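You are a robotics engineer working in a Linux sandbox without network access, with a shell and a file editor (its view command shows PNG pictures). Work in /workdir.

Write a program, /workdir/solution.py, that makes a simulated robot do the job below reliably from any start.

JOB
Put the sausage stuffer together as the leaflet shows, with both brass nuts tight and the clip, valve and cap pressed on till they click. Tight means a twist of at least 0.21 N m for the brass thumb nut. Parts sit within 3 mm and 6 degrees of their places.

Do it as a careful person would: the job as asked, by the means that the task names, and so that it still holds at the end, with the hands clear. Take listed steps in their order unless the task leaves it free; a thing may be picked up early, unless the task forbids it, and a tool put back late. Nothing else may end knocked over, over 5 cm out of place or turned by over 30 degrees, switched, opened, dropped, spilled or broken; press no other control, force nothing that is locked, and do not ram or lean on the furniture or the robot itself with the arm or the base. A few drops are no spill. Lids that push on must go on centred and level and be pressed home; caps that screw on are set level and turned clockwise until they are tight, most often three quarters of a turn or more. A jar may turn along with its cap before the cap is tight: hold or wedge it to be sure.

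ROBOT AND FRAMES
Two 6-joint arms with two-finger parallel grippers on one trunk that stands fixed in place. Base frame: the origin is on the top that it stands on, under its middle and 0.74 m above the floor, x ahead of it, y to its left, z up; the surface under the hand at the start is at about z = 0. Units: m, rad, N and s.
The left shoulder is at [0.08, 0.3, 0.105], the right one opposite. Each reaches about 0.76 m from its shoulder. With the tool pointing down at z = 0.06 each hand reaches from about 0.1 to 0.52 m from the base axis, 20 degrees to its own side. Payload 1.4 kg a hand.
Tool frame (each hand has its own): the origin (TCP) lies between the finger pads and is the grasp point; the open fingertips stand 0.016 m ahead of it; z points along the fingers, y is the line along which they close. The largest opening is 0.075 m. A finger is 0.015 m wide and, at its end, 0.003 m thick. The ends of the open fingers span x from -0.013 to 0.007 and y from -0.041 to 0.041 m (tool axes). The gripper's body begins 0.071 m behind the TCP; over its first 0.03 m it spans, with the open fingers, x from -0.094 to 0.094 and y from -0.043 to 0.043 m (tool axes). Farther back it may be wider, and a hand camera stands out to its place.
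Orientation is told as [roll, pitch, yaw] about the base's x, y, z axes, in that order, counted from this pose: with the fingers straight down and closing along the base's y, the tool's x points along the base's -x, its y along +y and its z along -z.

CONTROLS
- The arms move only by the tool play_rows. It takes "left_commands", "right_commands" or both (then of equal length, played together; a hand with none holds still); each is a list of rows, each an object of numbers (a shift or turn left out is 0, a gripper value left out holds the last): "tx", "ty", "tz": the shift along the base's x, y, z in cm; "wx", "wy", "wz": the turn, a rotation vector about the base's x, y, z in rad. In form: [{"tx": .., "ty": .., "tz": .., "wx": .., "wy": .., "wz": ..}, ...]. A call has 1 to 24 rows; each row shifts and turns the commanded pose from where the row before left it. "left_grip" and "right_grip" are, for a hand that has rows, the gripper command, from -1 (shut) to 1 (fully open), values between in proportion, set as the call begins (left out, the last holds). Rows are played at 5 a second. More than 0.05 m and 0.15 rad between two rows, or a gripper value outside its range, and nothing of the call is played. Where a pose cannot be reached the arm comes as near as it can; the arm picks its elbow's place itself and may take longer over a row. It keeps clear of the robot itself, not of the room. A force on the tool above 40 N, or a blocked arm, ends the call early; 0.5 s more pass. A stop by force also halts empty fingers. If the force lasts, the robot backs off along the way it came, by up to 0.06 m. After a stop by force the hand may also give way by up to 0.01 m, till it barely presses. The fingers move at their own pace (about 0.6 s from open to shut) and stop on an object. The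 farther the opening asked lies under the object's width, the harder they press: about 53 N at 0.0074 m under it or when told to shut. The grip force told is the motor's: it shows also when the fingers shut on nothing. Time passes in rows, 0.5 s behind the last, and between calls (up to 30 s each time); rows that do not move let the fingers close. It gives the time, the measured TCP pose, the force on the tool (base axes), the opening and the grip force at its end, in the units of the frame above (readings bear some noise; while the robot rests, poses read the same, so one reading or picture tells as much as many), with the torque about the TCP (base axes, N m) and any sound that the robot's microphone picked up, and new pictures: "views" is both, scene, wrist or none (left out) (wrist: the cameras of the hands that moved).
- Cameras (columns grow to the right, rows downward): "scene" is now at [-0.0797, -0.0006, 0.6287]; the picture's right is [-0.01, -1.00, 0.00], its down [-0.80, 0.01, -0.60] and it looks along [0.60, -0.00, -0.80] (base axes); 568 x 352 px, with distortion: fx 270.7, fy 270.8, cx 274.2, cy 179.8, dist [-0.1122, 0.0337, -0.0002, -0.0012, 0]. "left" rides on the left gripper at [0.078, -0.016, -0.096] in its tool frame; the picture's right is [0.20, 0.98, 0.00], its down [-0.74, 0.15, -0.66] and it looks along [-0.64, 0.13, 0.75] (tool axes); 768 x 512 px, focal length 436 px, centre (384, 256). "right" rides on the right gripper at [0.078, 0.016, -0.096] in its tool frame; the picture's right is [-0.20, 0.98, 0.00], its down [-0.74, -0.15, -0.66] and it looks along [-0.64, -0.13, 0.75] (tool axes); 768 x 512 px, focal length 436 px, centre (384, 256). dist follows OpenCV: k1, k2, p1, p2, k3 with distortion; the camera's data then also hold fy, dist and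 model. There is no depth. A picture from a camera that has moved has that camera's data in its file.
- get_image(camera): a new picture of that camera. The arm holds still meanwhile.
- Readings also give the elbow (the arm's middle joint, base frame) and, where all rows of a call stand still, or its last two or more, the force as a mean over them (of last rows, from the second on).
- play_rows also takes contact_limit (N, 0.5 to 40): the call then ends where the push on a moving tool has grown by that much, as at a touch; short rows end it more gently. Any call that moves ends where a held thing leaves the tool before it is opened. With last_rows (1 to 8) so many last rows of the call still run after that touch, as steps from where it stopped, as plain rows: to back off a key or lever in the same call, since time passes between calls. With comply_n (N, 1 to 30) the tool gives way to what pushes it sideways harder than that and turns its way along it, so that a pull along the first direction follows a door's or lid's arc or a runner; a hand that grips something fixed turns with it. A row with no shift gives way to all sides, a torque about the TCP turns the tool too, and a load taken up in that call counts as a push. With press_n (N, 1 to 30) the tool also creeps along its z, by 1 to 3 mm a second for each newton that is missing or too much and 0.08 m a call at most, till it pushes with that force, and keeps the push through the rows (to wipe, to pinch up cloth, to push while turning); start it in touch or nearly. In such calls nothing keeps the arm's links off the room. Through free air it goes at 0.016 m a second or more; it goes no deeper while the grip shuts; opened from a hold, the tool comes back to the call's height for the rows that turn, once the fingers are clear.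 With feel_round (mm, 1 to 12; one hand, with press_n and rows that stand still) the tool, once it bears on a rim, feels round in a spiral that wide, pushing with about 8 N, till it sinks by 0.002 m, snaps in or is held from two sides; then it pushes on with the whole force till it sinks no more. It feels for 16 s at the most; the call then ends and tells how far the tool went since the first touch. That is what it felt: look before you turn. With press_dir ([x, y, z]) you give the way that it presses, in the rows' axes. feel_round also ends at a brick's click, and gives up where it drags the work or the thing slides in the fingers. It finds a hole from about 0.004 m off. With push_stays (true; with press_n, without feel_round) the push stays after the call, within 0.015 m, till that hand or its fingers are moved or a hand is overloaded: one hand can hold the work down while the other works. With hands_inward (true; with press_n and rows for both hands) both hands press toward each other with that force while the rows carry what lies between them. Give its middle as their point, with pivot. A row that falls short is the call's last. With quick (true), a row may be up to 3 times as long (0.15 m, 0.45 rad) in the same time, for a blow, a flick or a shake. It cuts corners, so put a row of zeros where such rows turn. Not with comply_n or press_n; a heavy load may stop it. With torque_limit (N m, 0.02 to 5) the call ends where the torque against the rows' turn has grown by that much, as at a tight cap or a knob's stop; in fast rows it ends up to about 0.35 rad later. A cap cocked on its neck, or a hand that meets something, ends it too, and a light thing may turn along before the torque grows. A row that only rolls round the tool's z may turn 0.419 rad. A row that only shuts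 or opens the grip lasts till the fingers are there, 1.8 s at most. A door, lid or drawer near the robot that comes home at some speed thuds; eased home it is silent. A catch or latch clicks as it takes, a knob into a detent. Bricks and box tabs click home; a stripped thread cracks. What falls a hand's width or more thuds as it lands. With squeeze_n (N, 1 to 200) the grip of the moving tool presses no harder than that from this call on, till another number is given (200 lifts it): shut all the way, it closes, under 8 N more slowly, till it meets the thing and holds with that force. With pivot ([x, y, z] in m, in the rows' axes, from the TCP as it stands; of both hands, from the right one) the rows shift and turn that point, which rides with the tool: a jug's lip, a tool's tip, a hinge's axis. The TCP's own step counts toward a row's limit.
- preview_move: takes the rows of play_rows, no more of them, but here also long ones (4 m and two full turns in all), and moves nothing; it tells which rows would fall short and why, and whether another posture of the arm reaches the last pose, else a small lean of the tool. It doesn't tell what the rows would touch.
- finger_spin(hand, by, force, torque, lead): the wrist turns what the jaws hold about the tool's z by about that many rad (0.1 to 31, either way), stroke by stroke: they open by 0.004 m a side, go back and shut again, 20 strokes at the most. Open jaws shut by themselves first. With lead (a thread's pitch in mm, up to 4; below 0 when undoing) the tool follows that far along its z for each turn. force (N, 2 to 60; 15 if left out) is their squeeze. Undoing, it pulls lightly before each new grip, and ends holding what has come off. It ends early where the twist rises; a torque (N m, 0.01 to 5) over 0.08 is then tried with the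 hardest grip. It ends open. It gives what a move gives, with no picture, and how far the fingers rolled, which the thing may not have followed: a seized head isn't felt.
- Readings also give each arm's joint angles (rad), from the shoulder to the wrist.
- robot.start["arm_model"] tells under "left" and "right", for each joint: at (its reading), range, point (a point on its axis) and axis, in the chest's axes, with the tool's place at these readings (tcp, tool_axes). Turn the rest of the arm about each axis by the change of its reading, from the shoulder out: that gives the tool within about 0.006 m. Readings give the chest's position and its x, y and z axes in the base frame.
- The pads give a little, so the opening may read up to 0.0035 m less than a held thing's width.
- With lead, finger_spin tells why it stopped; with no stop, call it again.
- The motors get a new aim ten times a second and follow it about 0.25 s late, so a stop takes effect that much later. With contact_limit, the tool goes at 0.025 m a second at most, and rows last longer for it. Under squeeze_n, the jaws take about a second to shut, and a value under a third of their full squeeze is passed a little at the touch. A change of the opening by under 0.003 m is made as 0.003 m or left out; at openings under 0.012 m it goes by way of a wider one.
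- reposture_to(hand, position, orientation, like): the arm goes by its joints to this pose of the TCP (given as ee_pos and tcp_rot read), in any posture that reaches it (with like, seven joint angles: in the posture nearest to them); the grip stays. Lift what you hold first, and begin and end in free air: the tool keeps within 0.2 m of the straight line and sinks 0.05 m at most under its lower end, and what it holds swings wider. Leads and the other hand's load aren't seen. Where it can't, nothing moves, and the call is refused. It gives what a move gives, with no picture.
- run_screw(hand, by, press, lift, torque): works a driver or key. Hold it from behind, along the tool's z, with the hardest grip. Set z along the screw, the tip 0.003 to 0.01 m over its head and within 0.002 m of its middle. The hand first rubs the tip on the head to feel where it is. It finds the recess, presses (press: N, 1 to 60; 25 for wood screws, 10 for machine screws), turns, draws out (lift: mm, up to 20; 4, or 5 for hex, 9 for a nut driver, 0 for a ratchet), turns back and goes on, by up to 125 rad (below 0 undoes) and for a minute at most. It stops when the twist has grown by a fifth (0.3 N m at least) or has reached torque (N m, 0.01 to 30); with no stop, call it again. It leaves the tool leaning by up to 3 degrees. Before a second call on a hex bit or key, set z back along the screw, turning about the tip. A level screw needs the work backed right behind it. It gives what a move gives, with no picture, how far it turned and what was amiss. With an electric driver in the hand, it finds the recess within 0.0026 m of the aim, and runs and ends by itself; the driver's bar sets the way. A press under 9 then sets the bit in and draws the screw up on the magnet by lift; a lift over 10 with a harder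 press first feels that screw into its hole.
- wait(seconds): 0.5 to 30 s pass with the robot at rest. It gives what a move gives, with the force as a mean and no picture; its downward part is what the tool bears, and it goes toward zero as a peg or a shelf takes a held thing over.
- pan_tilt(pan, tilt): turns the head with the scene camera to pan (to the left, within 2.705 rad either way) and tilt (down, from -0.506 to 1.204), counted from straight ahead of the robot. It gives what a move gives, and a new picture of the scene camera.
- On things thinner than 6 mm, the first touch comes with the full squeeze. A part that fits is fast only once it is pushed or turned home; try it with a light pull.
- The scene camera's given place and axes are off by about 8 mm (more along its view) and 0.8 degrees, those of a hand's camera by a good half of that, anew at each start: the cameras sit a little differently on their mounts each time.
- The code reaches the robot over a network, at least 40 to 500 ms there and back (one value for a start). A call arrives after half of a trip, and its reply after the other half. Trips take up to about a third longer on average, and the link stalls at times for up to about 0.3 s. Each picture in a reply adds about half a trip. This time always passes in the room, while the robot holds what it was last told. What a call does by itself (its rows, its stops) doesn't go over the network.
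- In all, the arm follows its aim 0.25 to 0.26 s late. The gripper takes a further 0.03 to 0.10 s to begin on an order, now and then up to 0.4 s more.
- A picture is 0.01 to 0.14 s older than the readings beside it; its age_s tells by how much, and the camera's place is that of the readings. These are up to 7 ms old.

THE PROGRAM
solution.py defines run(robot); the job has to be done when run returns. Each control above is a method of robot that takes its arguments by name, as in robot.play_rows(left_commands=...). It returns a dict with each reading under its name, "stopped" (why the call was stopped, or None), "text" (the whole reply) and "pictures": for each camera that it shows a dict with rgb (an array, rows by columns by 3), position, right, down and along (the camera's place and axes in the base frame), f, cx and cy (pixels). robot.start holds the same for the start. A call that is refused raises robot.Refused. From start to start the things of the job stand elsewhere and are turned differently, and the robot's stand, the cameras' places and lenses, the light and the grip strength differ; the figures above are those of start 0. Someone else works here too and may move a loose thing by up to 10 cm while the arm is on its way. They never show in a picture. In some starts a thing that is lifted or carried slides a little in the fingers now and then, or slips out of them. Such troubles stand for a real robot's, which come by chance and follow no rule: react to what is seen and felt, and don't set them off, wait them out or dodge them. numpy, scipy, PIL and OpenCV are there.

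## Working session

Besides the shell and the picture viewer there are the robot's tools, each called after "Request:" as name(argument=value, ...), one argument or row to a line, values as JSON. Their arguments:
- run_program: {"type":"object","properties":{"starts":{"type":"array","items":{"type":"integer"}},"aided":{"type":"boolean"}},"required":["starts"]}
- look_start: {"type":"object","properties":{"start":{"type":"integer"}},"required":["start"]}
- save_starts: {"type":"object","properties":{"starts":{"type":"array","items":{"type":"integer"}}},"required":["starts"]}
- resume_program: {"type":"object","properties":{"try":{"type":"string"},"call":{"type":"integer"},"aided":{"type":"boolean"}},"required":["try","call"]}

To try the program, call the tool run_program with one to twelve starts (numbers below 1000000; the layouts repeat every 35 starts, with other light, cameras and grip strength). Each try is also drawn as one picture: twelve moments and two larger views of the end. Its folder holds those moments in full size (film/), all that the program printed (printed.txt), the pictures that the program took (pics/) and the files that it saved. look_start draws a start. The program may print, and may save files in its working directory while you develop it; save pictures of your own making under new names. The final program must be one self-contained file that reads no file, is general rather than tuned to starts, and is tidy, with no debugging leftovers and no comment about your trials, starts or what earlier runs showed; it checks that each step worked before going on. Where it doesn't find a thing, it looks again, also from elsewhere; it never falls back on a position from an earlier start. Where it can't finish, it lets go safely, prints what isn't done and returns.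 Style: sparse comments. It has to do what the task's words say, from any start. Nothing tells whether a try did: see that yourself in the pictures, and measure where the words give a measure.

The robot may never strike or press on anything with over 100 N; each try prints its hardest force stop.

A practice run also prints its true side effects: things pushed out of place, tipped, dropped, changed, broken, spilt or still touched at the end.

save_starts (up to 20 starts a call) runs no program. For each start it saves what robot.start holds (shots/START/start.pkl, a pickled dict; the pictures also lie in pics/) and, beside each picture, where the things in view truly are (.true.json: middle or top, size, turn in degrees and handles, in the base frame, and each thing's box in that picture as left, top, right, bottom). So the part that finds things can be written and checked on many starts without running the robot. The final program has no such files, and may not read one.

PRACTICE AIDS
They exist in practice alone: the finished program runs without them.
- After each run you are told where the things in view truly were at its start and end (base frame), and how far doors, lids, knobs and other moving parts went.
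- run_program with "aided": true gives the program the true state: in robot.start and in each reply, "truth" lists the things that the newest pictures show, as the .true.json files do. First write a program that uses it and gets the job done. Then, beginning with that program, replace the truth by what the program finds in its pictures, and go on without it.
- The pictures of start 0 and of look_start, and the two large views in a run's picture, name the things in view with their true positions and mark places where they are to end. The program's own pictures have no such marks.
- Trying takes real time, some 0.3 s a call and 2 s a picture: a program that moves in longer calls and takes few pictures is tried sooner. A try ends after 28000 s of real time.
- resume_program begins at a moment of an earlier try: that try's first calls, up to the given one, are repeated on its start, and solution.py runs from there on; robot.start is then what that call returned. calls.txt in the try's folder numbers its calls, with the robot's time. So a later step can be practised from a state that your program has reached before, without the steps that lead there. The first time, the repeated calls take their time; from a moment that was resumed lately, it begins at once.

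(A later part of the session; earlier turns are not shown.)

```bash
cd /workdir; cat src/e_filter.py src/g_motion.py
```

```text
# ---------------------------------------------------------------- what is believed about the world

STATES = 190


class Guess:
    """A pose, with the derivative of its twist by the errors that the filter tracks."""

    def __init__(self, T, J=None):
        self.T, self.J = T, np.zeros((6, STATES)) if J is None else J

    def __matmul__(self, other):
        other = other if isinstance(other, Guess) else Guess(other)
        return Guess(self.T @ other.T, adjoint(inv(other.T)) @ self.J + other.J)

    def inverse(self):
        return Guess(inv(self.T), -adjoint(self.T) @ self.J)


class Filter:
    """One Kalman filter over the arms' calibration and all poses."""

    def __init__(self):
        self.P, self.members, self.used = np.zeros((STATES, STATES)), [], 0

    def enrol(self, member, covariance):
        member.slot = slice(self.used, self.used + len(covariance))
        self.P[member.slot, member.slot] = covariance
        self.members.append(member)
        self.used = member.slot.stop

    def covariance(self, guess):
        return guess.J @ self.P @ guess.J.T

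    def remap(self, slot, rows, noise):
        F = np.eye(STATES)
        F[slot] = rows
        self.P = F @ self.P @ F.T
        self.P[slot, slot] += noise

    def absorb(self, guess, information, pull):
        """Takes in a measurement of a guess's twist, given in information form."""
        cross = self.P @ guess.J.T
        gain = cross @ inv(np.eye(6) + information @ guess.J @ cross)
        self.P -= gain @ information @ cross.T
        self.P = (self.P + self.P.T) / 2
        step = gain @ pull
        for member in self.members:
            member.correct(step[member.slot])

    def tie(self, guess, T, covariance):
        information = inv(covariance)
        self.absorb(guess, information, information @ twist_between(guess.T, T))


class Node:
    """An uncertain pose relative to a parent, or to the base frame."""

    def __init__(self, belief, T, covariance, parent=None):
        self.belief, self.local, self.parent = belief, T, parent
        belief.enrol(self, covariance)

    def correct(self, step):
        self.local = self.local @ nudge(step)

    def guess(self):
        own = Guess(self.local)
        own.J[:, self.slot] = np.eye(6)
        return self.parent.guess() @ own if self.parent else own

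    @property
    def T(self):
        return self.parent.T @ self.local if self.parent else self.local

    def loosen(self, covariance):
        self.belief.P[self.slot, self.slot] += covariance

    def put(self, guess, covariance, parent=None):
        relative = parent.guess().inverse() @ guess if parent else guess
        self.belief.remap(self.slot, relative.J, covariance)
        self.local, self.parent = relative.T, parent

    def rides_on(self, other):
        return self is other or (isinstance(self.parent, Node) and self.parent.rides_on(other)) or self.parent is other


class Calibration:
    """How an arm's true tool pose differs from its readings."""

    OFFSET, PLAY, SAG, BACKLASH, BUILD = slice(0, 6), slice(6, 12), slice(12, 18), slice(18, 24), slice(24, 36)
    PLAY_SIGMA = np.array([0.06, 0.07, 0.09, 0.12, 0.12, 0.15]) * DEG

    def __init__(self, belief, side, q):
        self.belief, self.side, self.q, self.slack, self.cached = belief, side, q, np.zeros(6), None
        self.values = np.r_[np.zeros(12), 0, 0.05, 0.3, 0.15, 0, 0, 0.08, 0.05, 0.03, 0.02, 0.07, 0.08, np.zeros(12)]
        self.values *= DEG
        belief.enrol(self, np.diag(np.r_[
            np.array([0.6, 0.6, 1.5, 2.2, 2.2, 2.2]) * DEG, self.PLAY_SIGMA,
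            np.array([0, 0.05, 0.3, 0.25, 0.3, 0, 0.04, 0.04, 0.04, 0.04, 0.04, 0.04]) * DEG,
            np.array([3, 3, 2, 1.5, 1.5, 1.5, 1.5, 1.5]) * MM, np.array([0.3, 0.3, 0.4, 0.4]) * DEG] ** 2))

    def correct(self, step):
        self.values += step
        self.cached = None

    def slack_at(self, q):
        return np.clip(self.slack + (q - self.q) / (0.1 * DEG), -1, 1)

    def moved_to(self, q):
        self.shake(np.exp(-abs(q - self.q) / 0.3 - norm(q - self.q) / 1.5))
        self.slack, self.q = self.slack_at(q), q

    def shake(self, kept):
        """Forgets part of the joints' play, which changes as they move or take a load."""
        slot = slice(self.slot.start + self.PLAY.start, self.slot.start + self.PLAY.stop)
        kept = np.broadcast_to(kept, 6)
        self.belief.remap(slot, np.eye(STATES)[slot] * kept[:, None], np.diag(self.PLAY_SIGMA ** 2 * (1 - kept ** 2)))
        self.values[self.PLAY] *= kept
        self.cached = None

    def bend(self):
        """Allows for the joints giving way while the tool bears on something."""
        slot = slice(self.slot.start + self.PLAY.start, self.slot.start + self.PLAY.stop)
        self.belief.P[slot, slot] += np.diag((2 * self.PLAY_SIGMA) ** 2)

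    def evaluate(self, q):
        x, slack = self.values, self.slack_at(q)
        load = gravity_torques(*chain(self.side, q)[:2])
        points, axes, T = chain(self.side, q + x[self.OFFSET] + x[self.PLAY] + x[self.SAG] * load
                                - x[self.BACKLASH] * slack)
        shifts = [EX, EY, EZ, *unit(np.diff(points[1:4], axis=0)), *T[:3, :3].T]
        hinges = [*zip(points, axes), (points[0], EX), (points[0], EY), (points[5], T[:3, 0]), (points[5], T[:3, 1])]
        twists = adjoint(inv(T)) @ np.array([np.r_[np.cross(p, a), a] for p, a in hinges]
                                            + [np.r_[d, 0, 0, 0] for d in shifts]).T
        joints, build = twists[:, :6], np.c_[twists[:, 10:], twists[:, 6:10]]
        guess = Guess(T @ nudge(build @ x[self.BUILD]))
        guess.J[:, self.slot] = np.c_[joints, joints, joints * load, -joints * slack, build]
        return guess

    def guess(self):
        self.cached = self.cached or self.evaluate(self.q)
        return self.cached

    @property
    def T(self):
        return self.guess().T

    def reading_for(self, T):
        wanted, q = inverse(self.side, T), self.q
        for _ in range(4):
            q = q + wanted - inverse(self.side, self.evaluate(q).T)
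        return q

    def room(self, q):
        """How far true joint angles are from the nearest limit."""
        q = q - self.values[self.OFFSET]
        return np.minimum(q - LOW - STRETCH, HIGH - q).min(-1)


# ---------------------------------------------------------------- moving an arm

TOOL_DOWN = np.diag([-1.0, 1, -1])
ROW_KEYS = ('tx', 'ty', 'tz', 'wx', 'wy', 'wz')
JOINT_WEIGHT = np.array([1.0, 1.0, 0.8, 0.5, 0.45, 0.3])
# By how much each joint trails its aim, how much that varies, and how far a load pulls it off (rad)
FRICTION = np.array([1.0, 2.0, 3.0, 8.5, 5.5, 7.0]) * 1e-3
SCATTER = np.array([1.0, 2.5, 3.0, 3.5, 2.5, 3.0]) * 1e-3
DROOP = np.array([1, 6, 10, 30, 20, 10]) * 1e-3
STIFFNESS = np.array([250, 300, 300, 30, 22, 12])


class Trouble(Exception):
    pass


class Missing(Trouble):
    def __init__(self, body):
        super().__init__(f'the {body.kind} is not where it was')
        self.body = body


def within_limits(q):
    if np.maximum(LOW - q, q - HIGH).max() > 0.12:
        raise Trouble('a pose is out of reach')
    return np.clip(q, LOW + 0.005, HIGH - 0.005)


class Arm:
    """Drives one soft arm so that its true tool, as calibrated, follows poses in the base frame."""

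    def __init__(self, world, name, start):
        self.world, self.name, self.side = world, name, 1 if name == 'left' else -1
        self.calibration = Calibration(world.belief, self.side, inverse(self.side, self.told_pose(start)))
        self.read(start)
        self.told_mount = inv(self.told_pose(start)) @ Picture(start['pictures'][name]).told
        self.camera = Node(world.belief, self.told_mount, spread(4.5, 0.3), self.calibration)
        self.aim, self.bias, self.doubt = self.q, np.zeros(6), SCATTER ** 2
        self.held, self.grasped, self.held_width, self.table_tone = None, None, 0, None
        self.barred, self.crowded = [], []

    def told_pose(self, reply):
        roll, pitch, yaw = reply[self.name + '_tcp_rot']
        return pose(reply[self.name + '_ee_pos'], rz(yaw) @ ry(pitch) @ rx(roll) @ TOOL_DOWN)

    def moved_to(self, told):
        self.calibration.moved_to(inverse(self.side, told))

    def read(self, reply):
        self.moved_to(self.told_pose(reply))
        self.width, self.joints = reply[self.name + '_width'], reply[self.name + '_joint angles']
        self.force, self.torque = (np.array(reply[f'{self.name}_ft_{key}']) for key in ('force', 'torque'))

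    @property
    def q(self):
        return self.calibration.q

    @property
    def T(self):
        return self.calibration.T

    @property
    def angles(self):
        return inverse(self.side, self.T)

    @property
    def gap_mm(self):
        return round(self.width / MM)

    @property
    def empty(self):
        return self.width < min(0.45 * self.held_width, 4 * MM)

    def play(self, aims, **options):
        """Sends joint aims as rows; gives the reason if the robot stopped early."""
        poses = [forward(self.side, self.aim)]
        for q in aims:
            poses += line(poses[-1], forward(self.side, q), 0.048, 0.145)
        for k in range(0, len(poses) - 1, 24):
            reply = self.world.call('play_rows', **self.rows(poses[k:k + 25]), **options)
            stopped = reply['stopped'] or ('a row fell short' if 'out of reach' in reply['text'] else None)
            if stopped:
                self.relax()
                return stopped
        self.aim = aims[-1]
        return None

    def rows(self, poses):
        steps = [np.r_[100 * (B[:3, 3] - A[:3, 3]), rotvec(B[:3, :3] @ A[:3, :3].T)] for A, B in zip(poses, poses[1:])]
        return {self.name + '_commands': [dict(zip(ROW_KEYS, step.round(5).tolist())) for step in steps]}

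    def allowed(self, poses):
        """Asks the robot's guard against self-collision about a way, and remembers the posture that it bars."""
        poses = np.array(poses)[np.unique(np.linspace(len(poses) - 1, 0, 24).round().astype(int))]
        aims = within_limits(np.array([self.aim] + [self.calibration.reading_for(T) + self.bias for T in poses]))
        verdict = self.world.call('preview_move', **self.rows(forward(self.side, aims)))['text']
        short = re.search(r'\(row (\d+)', verdict)
        if short:
            note('barred', self.name, verdict[:200])
            postures = self.crowded if 'other arm' in verdict else self.barred
            postures.append(inverse(self.side, poses[int(short[1]) - 1]))
        return not short

    def command(self, aim):
        """Sets the aim outright; rows only add to what the robot was last told."""
        self.aim = np.clip(aim, LOW + 0.005, HIGH - 0.005)
        T = forward(self.side, self.aim)
        R = T[:3, :3] @ TOOL_DOWN
        angles = np.arctan2(R[2, 1], R[2, 2]), -np.arcsin(R[2, 0]), np.arctan2(R[1, 0], R[0, 0])
        try:
            self.world.call('reposture_to', hand=self.name, position=T[:3, 3].tolist(),
                            orientation=np.array(angles).tolist(), like=self.joints)
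        except Trouble as trouble:
            note('RELAX', trouble)
            self.doubt = self.doubt + DROOP ** 2

    def relax(self):
        """Puts the aim, which a stop leaves unknown, where the arm is."""
        self.command(self.q + self.bias)

    def follow(self, poses, **options):
        return self.steer([self.calibration.reading_for(T) for T in poses], **options)

    def cruise(self, path, **options):
        """Follows a long way and sets the aim anew near its end, as the robot's sum of the rows drifts."""
        if len(path) > 6:
            start, stopped = self.q, self.follow(path[:-3], rest=0, free=False, **options)
            if stopped:
                return stopped
            self.command(self.aim)
            self.doubt, path = self.doubt + (DROOP * min(norm(self.q - start), 0.5)) ** 2, path[-3:]
        return self.follow(path, **options)

    def steer(self, readings, rest=2, wait=0, free=True, **options):
        """Moves through free air, leading each joint by its friction and learning its lasting error."""
        aims, start, last = [], self.q, self.q
        lead = np.clip(self.aim - self.q - self.bias, -FRICTION, FRICTION)
        for q in readings:
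            lead = lead + (FRICTION * np.sign(q - last) - lead) * np.minimum(abs(q - last) / 0.001, 1)
            aims.append(within_limits(q + self.bias + lead))
            last = q
        stopped = self.play([self.aim] * wait + aims + aims[-1:] * rest, **options)
        if free and not stopped:
            self.doubt = self.doubt + (0.35 * SCATTER) ** 2 + (DROOP * min(norm(self.q - start), 0.5)) ** 2
            gain = self.doubt / (self.doubt + SCATTER ** 2 + FRICTION ** 2 * (abs(self.q - start) < SCATTER))
            self.bias += gain * (self.aim - self.q - lead - self.bias)
            self.doubt *= 1 - gain
        return stopped

    def glide(self, goal, step=0.012, **options):
        return self.follow(line(self.T, goal, step), **options)

    def retreat(self, goal, step=0.006, **options):
        """Glides toward a pose as far as the joints allow."""
        way = line(self.T, goal, step)
        room = self.calibration.room(inverse(self.side, np.array(way)))
        count = np.argmax(np.r_[room < min(room[0], 0) - 0.03, True])
        return self.follow(way[:count], **options) if count else None

    def miss(self, goal, point):
        return apply(goal, point) - apply(self.T, point)

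    def settle(self, goal, point=np.zeros(3), within=0.7 * MM, tries=4, **options):
        for _ in range(tries):
            if norm(self.miss(goal, point)) < within and norm(twist_between(self.T, goal)[3:]) < 0.8 * DEG:
                break
            if self.glide(goal, **options):
                break

    def lean(self, base, force, point):
        """Offsets the aim so that the joints' springs push a point of the tool with a force, and no other way."""
        points, axes, T = chain(self.side, self.q)
        aim = base + np.cross(axes, apply(T, point) - points[:6]) @ force / STIFFNESS
        return self.play([np.clip(q, LOW + 0.005, HIGH - 0.005) for q in ((self.aim + aim) / 2, aim, aim, aim)])

    def jaws(self, opening, squeeze=200):
        return {'squeeze_n': squeeze, self.name + '_grip': 2 * min(opening / FULL_OPENING, 1) - 1}

    def grip(self, opening, squeeze=200):
        self.play([self.aim], **self.jaws(opening, squeeze))

    def sliding(self, shift, turn):
        """The covariance of the held part's twist if it slides and swings between the pads."""
        lever = adjoint(pose(self.grasped, inv(self.held.local)[:3, :3]))
        return lever @ spread((shift, 0.1, shift), (0.2 * turn, turn, 0.2 * turn)) @ lever.T

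    def changed_load(self):
        self.calibration.shake(0.7)
        self.doubt = self.doubt + DROOP ** 2
```

```bash
cd /workdir; cat src/h_world.py src/k_steps.py
```

```text
# ---------------------------------------------------------------- the scene

KINDS = ('frame', 'leaflet', 'board', 'barrel', 'yoke', 'piston', 'crank', 'pan', 'horn', 'clip', 'rod', 'cap',
         'nut', 'nut', 'valve')
LEAST_SUPPORT = dict(rod=0.3, barrel=0.38, pan=0.38, crank=0.38, nut=0.38, leaflet=0.35)
LEAST_COLOUR = dict(rod=0, barrel=0.05, pan=0, crank=0.1)
FAR = 0.06
RIVAL_SLACK, RIVAL_MARGIN = ((3, 3, 0.3), (0.4, 0.4, 8)), 28
CRUISING_FLOOR, CLUTTER_HEIGHT, TALL_HEIGHT, GROUND_CELL = 0.035, 0.032, 0.28, 0.01
GROUND = np.stack(np.meshgrid(np.arange(0, 80), np.arange(-75, 76), 0, indexing='ij'), -1)[:, :, 0] * GROUND_CELL
PARKED = np.array([-0.5, -0.35, 1.2, 1.2, 1.57, 0])


def loaded_hand(opening, load):
    balls = hand_balls(round(opening / MM))
    return balls if load is None else np.r_[balls, np.c_[load, np.full(len(load), 1.5 * MM)]]


def ground_value(grid, points):
    cells = np.clip(np.round((points[..., :2] - GROUND[0, 0, :2]) / GROUND_CELL), 0, np.array(grid.shape) - 1).astype(int)
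    return grid[cells[..., 0], cells[..., 1]]


def upright_spread(T, shape, shift, turn):
    """A twist covariance from deviations along and about the base's axes, at a body's middle."""
    A = adjoint(inv(T) @ pose(apply(T, shape.mesh.centre)))
    return A @ spread(shift, turn) @ A.T


class Body(Node):
    def __init__(self, belief, kind):
        super().__init__(belief, np.eye(4), spread(1, 1))
        self.kind, self.shape, self.known, self.fitted = kind, shapes()[kind], False, False
        self.origin, self.step, self.inspections = None, None, 0
        self.rivals, self.sights, self.ghosts, self.glimpses = [], [], [], []

    @property
    def middle(self):
        return apply(self.T, self.shape.mesh.centre)

    def upright_spread(self, shift, turn):
        return upright_spread(self.T, self.shape, shift, turn)

    def shows_in(self, seen, share=1.0):
        least = share * LEAST_SUPPORT.get(self.kind, 0.42) + 0.13 * seen.latitude
        return (seen.support >= least and seen.surprise < 28 * share ** 4
                and (self.parent is not None or seen.colour >= LEAST_COLOUR.get(self.kind, 0.2)))

    @property
    def doubtful(self):
        """Whether it has yet to be reviewed from another side, or might lie in another way."""
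        twice = any(a @ b < np.cos(20 * DEG) for a, b in itertools.combinations(self.sights, 2))
        return self.kind != 'leaflet' and self.parent is None and (bool(self.rivals) or not twice)

    def covers(self, spot):
        return self.kind != 'board' and norm((apply(self.T, self.shape.cloud) - spot)[:, :2]).min() < 0.015

    def lose(self):
        self.put(self.guess(), 0)
        self.known, self.rivals, self.sights, self.glimpses, self.inspections = False, [], [], [], 0

    def set_down(self, T, shift, turn):
        self.put(Guess(T), 0)
        self.loosen(self.upright_spread(shift, turn))
        self.known = True


class World:
    def __init__(self, robot):
        self.robot, self.belief, self.clicks = robot, Filter(), 0
        self.arms = [Arm(self, name, robot.start) for name in ('left', 'right')]
        self.head = Node(self.belief, Picture(robot.start['pictures']['scene']).told, spread(8, 0.8))
        self.bodies = [Body(self.belief, kind) for kind in KINDS]
        self.relief, self.paper = np.zeros(GROUND.shape[:2]), np.zeros(GROUND.shape[:2], bool)
        self.unseen, self.clutter = np.ones_like(self.relief), np.ones_like(self.relief)
        self.parts = [body for body in self.bodies if body.kind not in ('leaflet', 'board')]
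        self.mishaps, self.searched = [], []

    def __getitem__(self, kind):
        return self.bodies[KINDS.index(kind)]

    @property
    def known(self):
        return [body for body in self.bodies if body.known]

    def riders(self, body):
        return [other for other in self.known if other is not body and other.rides_on(body)]

    @property
    def floor(self):
        """How high the hands keep on their ways: above all that has not been found."""
        heights = [body.shape.corners[:, 2].max() + 0.02 for body in self.bodies
                   if not body.known and body.kind != 'leaflet']
        return max([CRUISING_FLOOR, *heights])

    def other(self, arm):
        return self.arms[arm is self.arms[0]]

    def call(self, control, **arguments):
        try:
            reply = getattr(self.robot, control)(**arguments)
        except self.robot.Refused as refusal:
            raise Trouble(f'{control} was refused: {refusal}')
        if 'time_s' in reply:
            for arm in self.arms:
                arm.read(reply)
        self.clicks += bool(re.search('heard:.*(click|snap)', reply['text']))
        return reply

    def blockers(self, camera, *but):
        """The meshes that may hide things from a camera, posed in its frame."""
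        items = [(hand_mesh(arm.gap_mm), arm.T) for arm in self.arms]
        items += [(body.shape.mesh, body.T) for body in self.known if body not in but]
        view = inv(camera)
        return [(mesh, view @ T) for mesh, T in items]

    def find_mount(self, arm, data):
        """Finds where a hand's camera sits, from the fingers that it shows."""
        picture = Picture(data)
        arm.table_tone = picture.table_tone
        fingers = Shape(finger_lofts(arm.width, np.r_[[0.7 * FINGER[0] + 0.3 * FINGER[1]], FINGER[1:]]))
        guess = arm.camera.guess().inverse() @ arm.calibration.guess()
        seen = sight(picture, fingers, guess.T, self.belief.covariance(guess), [])
        if seen and seen.support > 0.3:
            self.belief.absorb(guess, seen.information, seen.pull)

    def picture(self, arm):
        picture = Picture(self.call('get_image', camera=arm.name)['pictures'][arm.name], arm.table_tone)
        arm.moved_to(picture.told @ inv(arm.told_mount))
        if not arm.held:
            picture.blank(picture.silhouette(hand_mesh(arm.gap_mm), inv(arm.camera.local)))
        return picture

    def sight(self, picture, camera, body, slack=0):
        guess = camera.guess().inverse() @ body.guess()
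        return sight(picture, body.shape, guess.T, self.belief.covariance(guess) + slack, self.blockers(camera.T, body))

    def measure(self, picture, camera, body, in_focus):
        """Fits a body in a picture and takes the result in. Gives whether it was seen."""
        seen, slack = self.sight(picture, camera, body), 0
        if seen is None or 0 < seen.length < (40 if in_focus else 120):
            return False
        there = body.shows_in(seen)
        if in_focus and not there:
            for wider in self.slacks(body):
                farther = self.sight(picture, camera, body, wider)
                if body.shows_in(farther) and (farther.support > seen.support + 0.08 or seen.surprise > 12):
                    seen, slack, there = farther, wider, True
                    break
            else:
                there = body.shows_in(seen, 0.8)
        note('      saw' if there else '      MISSED', body.kind, seen, np.any(slack), in_focus)
        if there:
            body.loosen(slack)
            self.belief.absorb(camera.guess().inverse() @ body.guess(), seen.information, seen.pull)
        return there

    def reconsider(self, picture, camera, body):
        """Weighs the rival ways in which a body may lie and drops the worst. Gives whether another has won."""
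        guess, blockers, ways = camera.guess().inverse() @ body.guess(), self.blockers(camera.T, body), []
        for lead, relative in [(0, np.eye(4)), *body.rivals]:
            prior = guess @ relative
            covariance = self.belief.covariance(prior) + upright_spread(body.T @ relative, body.shape, *RIVAL_SLACK)
            seen = (len(body.rivals) < 5 and sight(picture, body.shape, prior.T, covariance, blockers)
                    or Sighting(picture, body.shape, prior.T, covariance, blockers, prior.T, 10))
            ways.append((lead + seen.evidence, relative, seen))
        own, kept = ways[0], []
        for way in sorted(ways, key=lambda way: -way[0]):
            if all(body.shape.angle_between(way[2].T, other[2].T) > 12 * DEG for other in kept):
                kept.append(own if body.shape.angle_between(way[2].T, own[2].T) < 12 * DEG else way)
        top, relative, seen = kept[0]
        if camera is self.head:
            kept = [(max(score, top - RIVAL_MARGIN / 2), T, fit) for score, T, fit in kept]
        elif not body.shows_in(seen):
            return False
        body.rivals = [(score - top, inv(relative) @ T) for score, T, _ in kept[1:] if score > top - RIVAL_MARGIN]
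        note('rivals', body.kind, 'switched' * (seen is not own[2]), [int(way[0] - top) for way in kept[1:4]], len(body.rivals))
        if seen is not own[2]:
            body.put(body.guess() @ relative, 0)
            body.loosen(body.upright_spread(*RIVAL_SLACK))
        return seen is not own[2]

    def vacated(self, picture, camera, body):
        """Whether bare table shows where a loose body should be."""
        guess = camera.guess().inverse() @ body.guess()
        if body.parent or body.kind == 'rod' or np.trace(self.belief.covariance(guess)[:3, :3]) > body.shape.mesh.radius ** 2 / 3:
            return False
        points, colours, areas = showing_patches(picture, body.shape, guess.T, self.blockers(camera.T, body))
        areas = areas * (colours == body.shape.key)
        bare = picture.material_at(TABLE, apply(guess.T, points))
        return (areas.sum() > 50 and len(points) > 0.12 * len(body.shape.patches[0])
                and bare @ areas > (0.45 if body.kind in ('frame', 'board') else 0.75) * areas.sum())

    def lose(self, body):
        note('LOST', body.kind)
        if not body.known:
            return
        if body.doubtful:
            body.ghosts.append(body.middle)
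        self.unseen = np.maximum(self.unseen, 0.03 + np.exp(-(norm(GROUND - body.middle) / 0.15) ** 2))
        self.searched = [item for item in self.searched if norm(item[0] - body.middle) > 0.15]
        body.lose()

    def look(self, arm, *focus):
        """Takes a picture, updates all that it shows and gives the bodies that were found."""
        self.latest = picture = self.picture(arm)
        for held in (a.held for a in self.arms if a.held):
            held.loosen(spread(0.2, (0.25, 0.25, 1.5 if held.kind == 'piston' else 0.25)))
        found = set()
        for body in sorted(self.known, key=lambda body: (body.kind == 'leaflet', bool(body.rivals), body.kind == 'board')):
            if body.kind == 'leaflet' and not found:
                break
            there = self.measure(picture, arm.camera, body, body in focus)
            if body.rivals and self.reconsider(picture, arm.camera, body):
                there = self.measure(picture, arm.camera, body, body in focus)
            if there:
                found.add(body)
        for body in self.known:
            twins = [other for other in self.known if other.kind == body.kind and other is not body
                     and norm(other.middle - body.middle) < 0.012 and body.parent is None]
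            if twins or body not in found and self.vacated(picture, arm.camera, body):
                self.lose(body)
        return found

    def slacks(self, body):
        """How far a body may have shifted unnoticed, the likelier first."""
        for arm in self.arms:
            if body is arm.held:
                return [body.upright_spread(3, 8), body.upright_spread(1, 3) + arm.sliding(12, 20)]
        return [body.upright_spread(3, 4) if body.parent else body.upright_spread((6, 6, 0.3), (0.5, 0.5, 6))]

    def altitude(self, tools, opening, load=None):
        """How far a hand and its load are above the table and its clutter."""
        balls = placed_balls(tools, loaded_hand(opening, load))
        return (balls[..., 2] - balls[..., 3] - ground_value(self.relief, balls)).min(-1)

    def clearance(self, arm, tools, opening, load=None, ignore=(), others=None, taper=0.0, berth=0.03):
        """The least gap that an arm, its hand and its load leave at each tool pose; wide gaps count as FAR.

        With a taper, gaps count for less the farther they are from the fingertips, as a turn of the tool uses them up.
        """
        if len(tools) > 60:
            return np.concatenate([self.clearance(arm, batch, opening, load, ignore, others, taper, berth)
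                                   for batch in np.array_split(tools, len(tools) // 50 + 1)])
        angles, hand = inverse(arm.side, tools), loaded_hand(opening, load)
        balls = np.concatenate([placed_balls(tools, hand), link_balls(arm.side, angles)[:, 2:]], 1)
        weights = 1 / (1 + taper * np.clip(np.r_[norm(hand[:, :3]), np.ones(16)] - 0.02, 0, 0.1))
        centres, radii = np.ascontiguousarray(np.moveaxis(balls[..., :3], -1, 0)), balls[..., 3]
        lows, highs = centres - radii, centres + radii
        coarse = np.flatnonzero((hand[:, 3] > 5 * MM) | (np.arange(len(hand)) % 8 == 0))
        guard = guard_gap(arm.side, angles, balls[:, coarse], balls[:, -12:]) + 0.012
        gap = np.min([np.full(len(tools), FAR), (lows[2] * weights).min(1), np.maximum(0.22 * guard, guard - 0.021),
                      *(0.2 * norm((angles - q) * JOINT_WEIGHT) - 0.02 for q in arm.barred + arm.crowded)], 0)

        def near(points, margin):
            low, high = points.min(0)[:, None] - margin, points.max(0)[:, None] + margin
            rows = np.flatnonzero(((bounds[1] > low) & (bounds[0] < high)).all(0))
            i, j = np.nonzero(((highs[:, rows] > low[..., None]) & (lows[:, rows] < high[..., None])).all(0))
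            return rows[i], j

        bounds, other = (lows.min(2), highs.max(2)), self.other(arm)
        others = np.array([other.T] if others is None else others)
        for theirs in (link_balls(other.side, inverse(other.side, others)).reshape(-1, 4),
                       placed_balls(others, hand_balls(other.gap_mm)).reshape(-1, 4)):
            i, j = near(theirs[:, :3], theirs[:, 3].max() + berth + 0.025)
            d, k = cKDTree(theirs[:, :3]).query(centres[:, i, j].T, distance_upper_bound=0.12 + berth)
            np.minimum.at(gap, i, d - radii[i, j] - np.r_[theirs[:, 3], 0][k] - berth)
        for body in self.bodies:
            if body.known and body not in ignore and body.parent is not arm.calibration:
                T = body.T
                i, j = near(apply(T, body.shape.corners), 0.025)
                if len(i):
                    d = body.shape.distance(apply(inv(T), centres[:, i, j].T)) - radii[i, j]
                    np.minimum.at(gap, i, (d - (0.004 if body.kind == 'leaflet' else 0)) * weights[j])
        return gap


# ---------------------------------------------------------------- the leaflet

class Step:
    """A part's seat on its parent, how far out of it the two first meet (mm) and the push that sends it home (N)."""

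    def __init__(self, name, body, parent, seat, entry, push=0, way_out=EZ, clicks=False, aside=0, bearing=8,
                 askew=5.5):
        self.name, self.body, self.parent, self.push, self.clicks = name, body, parent, push, clicks
        self.local, self.entry, self.way_out = pose(np.multiply(seat, MM)), entry * MM, way_out
        self.nose, self.tried = way_out * (body.shape.mesh.vertices @ way_out).min(), False
        self.forward, self.bearing, self.askew, body.step = aside * MM, bearing, askew * DEG, self

    @property
    def seat(self):
        return self.parent.T @ self.local

    @property
    def out(self):
        return self.parent.T[:3, :3] @ self.way_out

    @property
    def aside(self):
        """How far to the front the part is first aimed, where a step in the seat guides it back."""
        return -self.forward * self.seat[:3, 1]

    @property
    def rise(self):
        return self.out * (self.entry + 0.012)

    @property
    def height(self):
        return (self.body.T - self.seat)[:3, 3] @ self.out

    @property
    def turn(self):
        """Of the turns that leave the part alike, the one that it has on its seat."""
        alike = self.body.shape.alike
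        return alike[np.einsum('nij,ij->n', alike[:, :3, :3], (inv(self.seat) @ self.body.T)[:3, :3]).argmax()]

    def error(self):
        """How far the part is from its seat, as a twist in the seat's axes."""
        twist = twist_between(self.seat, self.body.T @ inv(self.turn))
        twist[5] *= not self.body.shape.round
        return twist

    @property
    def dip(self):
        return min(self.entry - 1.5 * MM, 4 * MM)

    @property
    def engaged(self):
        error = self.error()
        return (norm(np.cross(error[:3], self.way_out)) < 5 * MM and norm(error[3:]) < 15 * DEG
                and -6 * MM < self.height < self.entry - 0.6 * self.dip)

    def seated(self):
        error = self.error()
        return (norm(np.cross(error[:3], self.way_out)) < 2.5 * MM and self.height < min(2.5 * MM, self.entry / 3)
                and norm(error[3:]) < self.askew)


def leaflet_steps(world):
    frame, barrel, piston, yoke, rod = (world[kind] for kind in ('frame', 'barrel', 'piston', 'yoke', 'rod'))
    nuts = [body for body in world.bodies if body.kind == 'nut']
    return [Step('drip pan', world['pan'], frame, (0, -115, 14), 3.2, askew=2),
            Step('barrel', barrel, frame, (0, 0, 14), 12),
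            Step('horn', world['horn'], barrel, (0, -46, 23.3), 34, aside=1.5, bearing=6),
            Step('clip', world['clip'], barrel, (0, -48.5, 32.2), 8.9, 32, clicks=True),
            Step('piston', piston, barrel, (0, 0, 73), 22, 12, askew=3),
            Step('valve', world['valve'], piston, VENT, 4.8, 32, clicks=True),
            Step('yoke', yoke, frame, (0, 0, 143.8), 27.2),
            Step('first nut', nuts[0], frame, (-70, 0, 153.6), 17.7),
            Step('second nut', nuts[1], frame, (70, 0, 153.6), 17.7),
            Step('rod', rod, yoke, (0, 0, -44.5), 89.5),
            Step('cap', world['cap'], rod, (0, 0, 119), 10.5, 32, clicks=True),
            Step('crank', world['crank'], yoke, (16, -43.9, 28.2), 24, way_out=-EY)]
```

```bash
cd /workdir; cat src/j_plan.py
```

```text
# ---------------------------------------------------------------- planning paths, views and grasps

CRUISING_GAP, LEAST_GAP = 0.014, 0.0012
APPROACH, NEAR = 0.075, 0.028
NARROW, RELEASE = 0.007, 0.003
STOPOVER, DEAD_END = 2.5, 25
PAD_CORNERS = np.array([(-9, -14), (7, 15.5)])
HAND_CORNERS = np.array([(-0.008, 0.016, 1), (0.007, 0.016, 1), (-0.066, -0.059, 1), (-0.098, -0.067, 1),
                         (0.092, -0.086, 1)])

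Hold = collections.namedtuple('Hold', 'arm tool site turn')
Move = collections.namedtuple('Move', 'body hold stopover')


def backed(T, distance):
    return T @ pose(-distance * EZ)


def detours(arm, ends, count, rng):
    """Joint angles scattered about the straight way between two postures, mostly above it."""
    between = ends[0] + np.clip(rng.uniform(-0.4, 1.4, (count, 1)), 0, 1) * (ends[1] - ends[0])
    scale = rng.uniform(0.05, 1, (count, 1))
    moved = shifted(forward(arm.side, between), scale * rng.normal((0, 0, 0.1), (0.11, 0.11, 0.06), (count, 3)))
    bent = between + scale * (rng.normal(0, 0.2, (count, 6)) / JOINT_WEIGHT ** 0.6 + (0, -0.3, -0.15, 0, 0, 0))
    return np.r_[inverse(arm.side, moved), bent]


def plan_path(world, arm, goal):
    """Tool poses along straight joint moves that keep clear of everything; a lazy roadmap finds the corners."""
    load = apply(arm.held.local, arm.held.shape.cloud) if arm.held else None
    ends = np.array([arm.angles, inverse(arm.side, goal)])
    within_limits(ends[1])

    def margins(tools):
        return np.c_[world.clearance(arm, tools, arm.width, load), world.altitude(tools, arm.width, load)]

    def between(a, b, step):
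        return forward(arm.side, np.linspace(a, b, int(abs((b - a) * JOINT_WEIGHT).max() / step) + 2)[1:])

    def free(tools):
        leeway = end_margins - 1.5 * MM + 0.2 * norm(tools[:, None, :3, 3] - end_poses[:, :3, 3])[..., None]
        good = (margins(tools) >= np.minimum(leeway.min(1), (CRUISING_GAP, world.floor))).all(1)
        if arm.held and arm.held.kind == 'barrel':
            good &= (tools @ arm.held.local)[:, 2, 2] > np.cos(28 * DEG)
        return good

    end_poses, rng = forward(arm.side, ends), np.random.default_rng(0)
    end_margins, nodes, checked = margins(end_poses), ends, {}
    exits = [exit for d in (0.025, 0.05, 0.09, 0.14) for exit in (shifted(end_poses, d * EZ), backed(end_poses, d))]
    for count in (0, 20, 60, 150, 300):
        extra = detours(arm, ends, count, rng) if count else inverse(arm.side, np.concatenate(exits))
        extra = extra[arm.calibration.room(extra) > 0.04]
        for batch in np.array_split(extra, len(extra) // 50 + 1):
            nodes = np.r_[nodes, batch[free(forward(arm.side, batch))]] if len(batch) else nodes
        lengths = norm((nodes[:, None] - nodes) * JOINT_WEIGHT) + 0.05
        for (i, j), passable in checked.items():
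            lengths[i, j] = lengths[j, i] = lengths[i, j] * passable
        for _ in range(40 + count):
            before = csgraph.dijkstra(lengths ** (1.5 if count > 20 else 1), indices=1, return_predecessors=True)[1]
            route = [0]
            while before[route[-1]] >= 0:
                route.append(before[route[-1]])
            if len(route) == 1:
                break
            for i, j in zip(route, route[1:]):
                if (i, j) not in checked:
                    checked[i, j] = free(between(nodes[i], nodes[j], 0.02)).all()
                if not checked[i, j]:
                    lengths[i, j] = lengths[j, i] = 0
                    break
            else:
                legs = [between(nodes[i], nodes[j], 0.035 if arm.held else 0.05) for i, j in zip(route, route[1:])]
                return [T for leg in legs for T in (*leg, leg[-1])][:-1]
    raise Trouble('there is no free path')


def reach_cost(arm, tools, lenience=0):
    """A cost for being near a joint's limit at any of the poses along the last but two axis."""
    room = arm.calibration.room(inverse(arm.side, tools)).min(-1)
    return np.where(room > 0.045 - 0.035 * lenience, np.maximum(1 - room / 0.25, 0) ** 2 * 2.5, np.inf)


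def gap_cost(gap, lenience=0):
    return np.where(gap > LEAST_GAP - 2 * MM * lenience, np.maximum(1 - gap / (6 * MM), 0) ** 2 * 4, np.inf)


def clutter_cost(world, tools, opening):
    return np.clip(-np.minimum(*(world.altitude(backed(tools, d), opening) for d in (0, 0.03))) / 0.003, 0, 8)


def mishap_cost(world, tools):
    """A cost for tool poses like those at which something went wrong before."""
    cost = np.zeros(len(tools))
    for T in world.mishaps:
        apart = norm(tools[:, :3, 3] - T[:3, 3]) / 0.03, norm((tools[:, :3, :3] - T[:3, :3]).reshape(-1, 9)) / 0.6
        cost += 2 * np.exp(-apart[0] ** 2 - apart[1] ** 2)
    return cost


def plan_view(world, arm, marks, distance, unlike=(), subject=None, others=None, berth=0.04):
    """A tool pose whose camera shows the marks, from a direction unlike the given ones."""
    middle = marks.mean(0)
    heading = np.arctan2(*(middle - shoulder(arm.side))[1::-1])
    grid = np.array(list(itertools.product(
        np.arange(-100, 101, 25), np.arange(-20, 81, 16), (-35, 0, 35), (-0.35, 0, 0.35), (1, 1.25, 1.5))))
    R = rz(heading) @ rx(grid[:, 2] * DEG) @ ry(-grid[:, 1] * DEG) @ rz(grid[:, 0] * DEG) @ TOOL_DOWN
    rays = unit(np.c_[grid[:, 3], np.full(len(grid), -0.27), np.ones(len(grid))]) @ arm.camera.local[:3, :3].T
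    sights = np.einsum('nij,nj->ni', R, rays)
    tools = pose(middle - sights * distance * grid[:, 4:] - R @ arm.camera.local[:3, 3], R)
    cost = reach_cost(arm, tools[:, None]) + 0.3 * norm((inverse(arm.side, tools) - arm.angles) * JOINT_WEIGHT)
    cost += 1.5 * (grid[:, 4] - 1) + abs(grid[:, 3]) + 2 * (sights[:, 2] + 0.72) ** 2
    for direction in unlike:
        cost += 2.5 * (sights @ unit(direction)) ** 2
    order = np.argsort(cost)[:np.isfinite(cost).sum()]
    best, best_cost = None, np.inf
    for batch in np.split(order, range(60, len(order), 60)):
        if not len(batch) or cost[batch[0]] > best_cost:
            break
        batch = batch[world.altitude(tools[batch], arm.width) > world.floor + 0.01]
        for k in batch[world.clearance(arm, tools[batch], arm.width, others=others, berth=berth) > 0.018]:
            if cost[k] < best_cost:
                camera = tools[k] @ arm.camera.local
                blockers = world.blockers(camera, subject)
                blockers[world.arms.index(arm)] = hand_mesh(arm.gap_mm), inv(arm.camera.local)
                p = apply(inv(camera), marks)
                lost = hidden(p, blockers, 4 * MM) | (abs(p[:, :2]) > p[:, 2:] * (0.82, 0.54)).any(1)
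                if lost.mean() < 0.8 and cost[k] + 5 * lost.mean() < best_cost:
                    best, best_cost = tools[k], cost[k] + 5 * lost.mean()
    return best


class Grasps:
    """All the tool poses, in a part's frame, that pinch it at one of its sites."""

    def __init__(self, shape):
        poses, details, sites = [], [], []
        leans, offsets = np.arange(-170, 181, 10), list(itertools.product((-5, -1, 3), (5, 9, 12, 14.5, 17)))
        if shape.mesh.radius < 0.013:
            offsets = list(itertools.product(np.arange(-7, 6, 1.5), np.arange(9, 18, 1.5)))
        for site, flip, lean in itertools.product(shape.sites, (1, -1)[:1 + (len(shape.alike) == 1)],
                                                  leans[abs(leans) <= shape.lean]):
            y = flip * np.asarray(site.axis)
            z = rot(y * lean * DEG) @ -EZ
            x = np.cross(y, z)
            face = np.array([u * site.half_length * np.cross(y, EZ) + v * site.half_height * EZ
                             for u in np.linspace(-1, 1, 9) for v in np.linspace(-1, 1, 9)]) @ np.c_[x, z]
            for offset in offsets:
                depth = np.minimum(face + offset - PAD_CORNERS[0], PAD_CORNERS[1] - face - offset).min(1)
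                touch = face[depth > 1.5]
                if len(touch) and np.ptp(touch, axis=0).max() > 3:
                    weak = np.maximum(1 - norm(np.ptp(touch, axis=0)) / 14, 0) + np.maximum(1 - depth.max() / 6, 0)
                    cost = site.cost + 2 * weak ** 2 + min(abs(lean) / 50, 1.7) ** 2
                    cost += 0.02 * norm(np.subtract(offset, (-1, 6)))
                    poses.append(pose((site.centre - np.c_[x, z] @ offset) * MM, np.c_[x, y, z]))
                    details.append((site.width * MM, cost))
                    sites.append(site)
        poses, details = np.array(poses), np.array(details)
        keep = np.ones(len(poses), bool)
        for width, distance in itertools.product(set(details[:, 0]), (0, 0.012, 0.03)):
            for k in np.array_split(np.flatnonzero(keep & (details[:, 0] == width)), len(poses) // 200 + 1):
                balls = placed_balls(backed(poses[k], distance), hand_balls(round(self.opening(width) / MM)))
                keep[k] = (shape.distance(balls[..., :3]) - balls[..., 3]).min(1) > 2 * MM
        self.poses, self.widths, self.costs = poses[keep], *details[keep].T
        self.sites = list(itertools.compress(sites, keep))

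    @staticmethod
    def opening(width):
        return min(width + 0.014, FULL_OPENING)


@functools.lru_cache()
def grasps_of(shape):
    return Grasps(shape)


class Holds:
    """What it costs to take or leave a part at some poses with each grasp; collisions are checked on demand."""

    def __init__(self, world, arm, body, parts, rise, picking, holds=None, widths=None, ignore=()):
        grasps = grasps_of(body.shape)
        self.world, self.arm, self.parts, self.rise, self.picking = world, arm, parts, rise, picking
        self.holds, self.widths = (grasps.poses, grasps.widths) if holds is None else (holds, widths)
        self.lenience = holds is not None
        self.backs, self.ignore = (0.012, 0.035, APPROACH) if picking else (0.012, 0.04), (body, *ignore)
        upward = np.einsum('pi,hij->phj', parts[:, 2, :3], self.holds[:, :3]) + parts[:, None, 2, 3:] * (0, 0, 0, 1)
        lowest = (upward[..., [0, 2, 3]] @ HAND_CORNERS.T).min(-1) - abs(upward[..., 1]) * (self.widths / 2 + 0.008)
        self.cost, self.checked = np.full(lowest.shape, np.inf, np.float32), np.zeros(lowest.shape, bool)
        rows, columns = np.nonzero((upward[..., 2] < -0.15) & (lowest > LEAST_GAP - 3 * MM * self.lenience))
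        tools = parts[rows] @ self.holds[columns]
        stations = np.stack([tools, shifted(tools, rise), backed(tools, self.backs[-1])], 1)
        self.cost[rows, columns] = (reach_cost(arm, stations, self.lenience) + 0.5 * (1 + upward[rows, columns, 2])
                                    + mishap_cost(world, tools))
        self.least = self.cost.min(0)

    def gaps(self, tools, width, opening):
        stations = [(backed(tools, d), opening) for d in (0, *self.backs)]
        stations += [(shifted(tools, t * self.rise), width) for t in (0.5, 1)]
        gap, parked = np.full(len(tools), FAR), [forward(-self.arm.side, PARKED)]
        for poses, jaws in stations:
            left = gap > -2 * MM * self.lenience
            if left.any():
                gap[left] = np.minimum(gap[left], self.world.clearance(
                    self.arm, poses[left], jaws, ignore=self.ignore, others=parked, taper=12 if self.picking else 30))
        return gap

    def confirm(self, rows, columns):
        fresh = ~self.checked[rows, columns]
        for width in set(self.widths[columns[fresh]]):
            k = fresh & (self.widths[columns] == width)
            tools = self.parts[rows[k]] @ self.holds[columns[k]]
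            if self.picking:
                cost = gap_cost(self.gaps(tools, width, Grasps.opening(width)))
                tight = cost > 1.5
                cost[tight] = np.minimum(cost[tight], 1.5 + gap_cost(self.gaps(tools[tight], width, width + NARROW)))
            else:
                cost = gap_cost(self.gaps(tools, width, width + RELEASE) + 0.7 * MM, self.lenience)
            self.cost[rows[k], columns[k]] += cost + clutter_cost(self.world, tools, width)
        self.checked[rows, columns] = True
        self.least[columns] = self.cost[:, columns].min(0)


def cheapest(base, *ends):
    """The grasp that costs least at all ends together: its cost, its index and the pose to use at each end."""
    while True:
        total = base + sum(end.least for end in ends)
        order = np.argsort(total)[:min(24, np.isfinite(total).sum())]
        if not len(order):
            return np.inf, None, None
        rows = [end.cost[:, order].argmin(0) for end in ends]
        if all(end.checked[r[0], order[0]] for end, r in zip(ends, rows)):
            return total[order[0]], order[0], [r[0] for r in rows]
        for end, r in zip(ends, rows):
            end.confirm(r, order)


def free_spots(world, body):
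    """Places on the table, within easy reach, that leave room round a part."""
    spots = np.array(list(itertools.product(np.arange(0.14, 0.47, 0.02), np.arange(-0.38, 0.39, 0.02), [0.01])))
    room = np.min([norm(spots[:, :2] - shoulder(side)[:2]) - 0.11 for side in (1, -1)], 0)
    room = np.minimum(room, ground_value(ndimage.distance_transform_edt(world.relief == 0) * GROUND_CELL, spots) - 0.02)
    for other in world.bodies:
        if other.known and other is not body:
            room = np.minimum(room, cKDTree(apply(other.T, other.shape.cloud)[:, :2]).query(spots[:, :2])[0])
    spare, chosen = room - body.shape.mesh.radius, []
    for k in np.argsort(0.1 * abs(spots[:, 0] - 0.3) - np.minimum(spare, 0.05)):
        if spare[k] > 0.018 and all(norm(spots[k] - c) > 0.075 for c in chosen):
            chosen.append(spots[k])
    return np.array(chosen[:12]).reshape(-1, 3) * (1, 1, 0)


def resting_poses(shape, spots, rests, step=30):
    poses = []
    for rest in rests:
        centred = shifted(rest, apply(rest, shape.mesh.centre) * (-1, -1, 0))
        turns = rz(np.arange(0, 1 if shape.round and abs(rest[2, 2]) > 0.9 else 360, step) * DEG)
        poses += [pose(spot, R) @ centred for spot in spots for R in turns]
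    return np.array(poses).reshape(-1, 4, 4)


def best_leg(body, starts, ends):
    """The cost of the best way to carry a part from one set of poses to another, and the hold for it."""
    grasps = grasps_of(body.shape)
    legs = [(*cheapest(grasps.costs, start, end), start) for start, end in zip(starts, ends)]
    cost, grasp, rows, start = min(legs, key=lambda leg: leg[0])
    if grasp is None:
        return np.inf, None
    turn = body.shape.alike[rows[0]]
    return cost, Hold(start.arm, turn @ grasps.poses[grasp], grasps.sites[grasp], turn)


def all_alike(body, poses):
    return (poses.reshape(-1, 1, 4, 4) @ body.shape.alike).reshape(-1, 4, 4)


def holds_at(world, body, T, rise, picking, ignore=()):
    return [Holds(world, arm, body, all_alike(body, T), rise, picking, ignore=ignore) for arm in world.arms]


def ways_to_leave(body, T):
    """The poses in which a part may be let go to end at a resting pose; a round one settles on its side by itself."""
    if not body.shape.round or abs(T[2, 2]) > 0.9 or body.kind == 'rod':
        return T[None]
    tilts = (10 if body.kind == 'nut' else 25) * DEG * np.outer((0, -1, 1), np.cross(T[:3, 2], EZ))
    poses = [turned(T, tilt, apply(T, body.shape.mesh.centre)) for tilt in tilts]
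    return np.array([shifted(P, (1 * MM - apply(P, body.shape.mesh.vertices)[:, 2].min()) * EZ) for P in poses])


def plan_stopover(world, body, picks, seats, limit):
    """The cheapest move to a free place on the table, counting the way on to the seats if any are given."""
    shape, costs = body.shape, grasps_of(body.shape).costs
    stops = resting_poses(shape, free_spots(world, body), shape.rests if shape.round else shape.rests[:1])
    journeys = []
    for T in stops:
        ways, there = ways_to_leave(body, T), holds_at(world, body, T, 0.03 * EZ, True)
        leaving = holds_at(world, body, ways, 0.03 * EZ, False) if len(ways) > 1 else there
        journeys.append((ways, (picks, leaving), (there, seats or there)))

    def hope(journey):
        first, second = (min((costs + a.least + b.least).min() for a, b in zip(*leg)) for leg in journey[1:])
        return STOPOVER + first + min(second, DEAD_END)

    move, hopes = None, np.array([hope(journey) for journey in journeys])
    for _ in range(25):
        if not len(hopes) or hopes.min() >= limit:
            break
        k = hopes.argmin()
        ways, first, second = journeys[k]
        cost, hold = best_leg(body, *first)
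        cost += STOPOVER + min(best_leg(body, *second)[0], DEAD_END)
        if cost < limit:
            limit, move = cost, Move(body, hold, ways)
        hopes = np.array([hope(journey) if old < limit else old for old, journey in zip(hopes, journeys)])
        hopes[k] = np.inf
    return move


def plan_move(world, body, seat, rise):
    """The next move toward seating a part: straight there, by way of the table, or clearing away a neighbour."""
    lift = lift_for(world, body)
    picks, seats = holds_at(world, body, body.T, lift, True), holds_at(world, body, seat, rise, False)
    cost, hold = best_leg(body, picks, seats)
    move = Move(body, hold, None) if hold else None
    if best_leg(body, picks, picks)[1]:
        least = best_leg(body, seats, seats)[0]
        if cost > least + STOPOVER:
            move = plan_stopover(world, body, picks, seats, cost) or move
        return move
    loose = [other for other in world.bodies if other.known and other.shape.sites and not other.fitted
             and other is not body]
    loose.sort(key=lambda other: norm(other.middle - body.middle) - other.shape.mesh.radius)
    groups = [group for count in (1, 2) for group in itertools.combinations(loose[:4], count)]
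    for group in sorted(groups, key=lambda group: world['rod'] in group):
        picks = holds_at(world, body, body.T, lift, True, group)
        for other in group if best_leg(body, picks, picks)[1] else ():
            picks = holds_at(world, other, other.T, lift_for(world, other), True)
            move = plan_stopover(world, other, picks, None, np.inf)
            if move:
                return move
    return None


def plan_nudge(world, body, seat):
    """The move that takes a part which is part way in by a short way to its seat, if there is one."""
    hold = best_leg(body, holds_at(world, body, body.T, 0 * EZ, True), holds_at(world, body, seat, 0 * EZ, False))[1]
    return hold and Move(body, hold, None)


def lift_for(world, body):
    """How far a part has to go straight up to come free of where it is."""
    heights = np.arange(0.02, 0.11, 0.005)
    gaps = np.full(len(heights), FAR)
    cloud = apply(body.T, body.shape.cloud) + heights[:, None, None] * EZ
    for other in world.bodies:
        if other.known and other is not body and other.kind != 'leaflet':
            gaps = np.minimum(gaps, other.shape.distance(apply(inv(other.T), cloud)).min(1))
    return (heights[np.argmax(gaps > 6 * MM)] + 0.008) * EZ
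```

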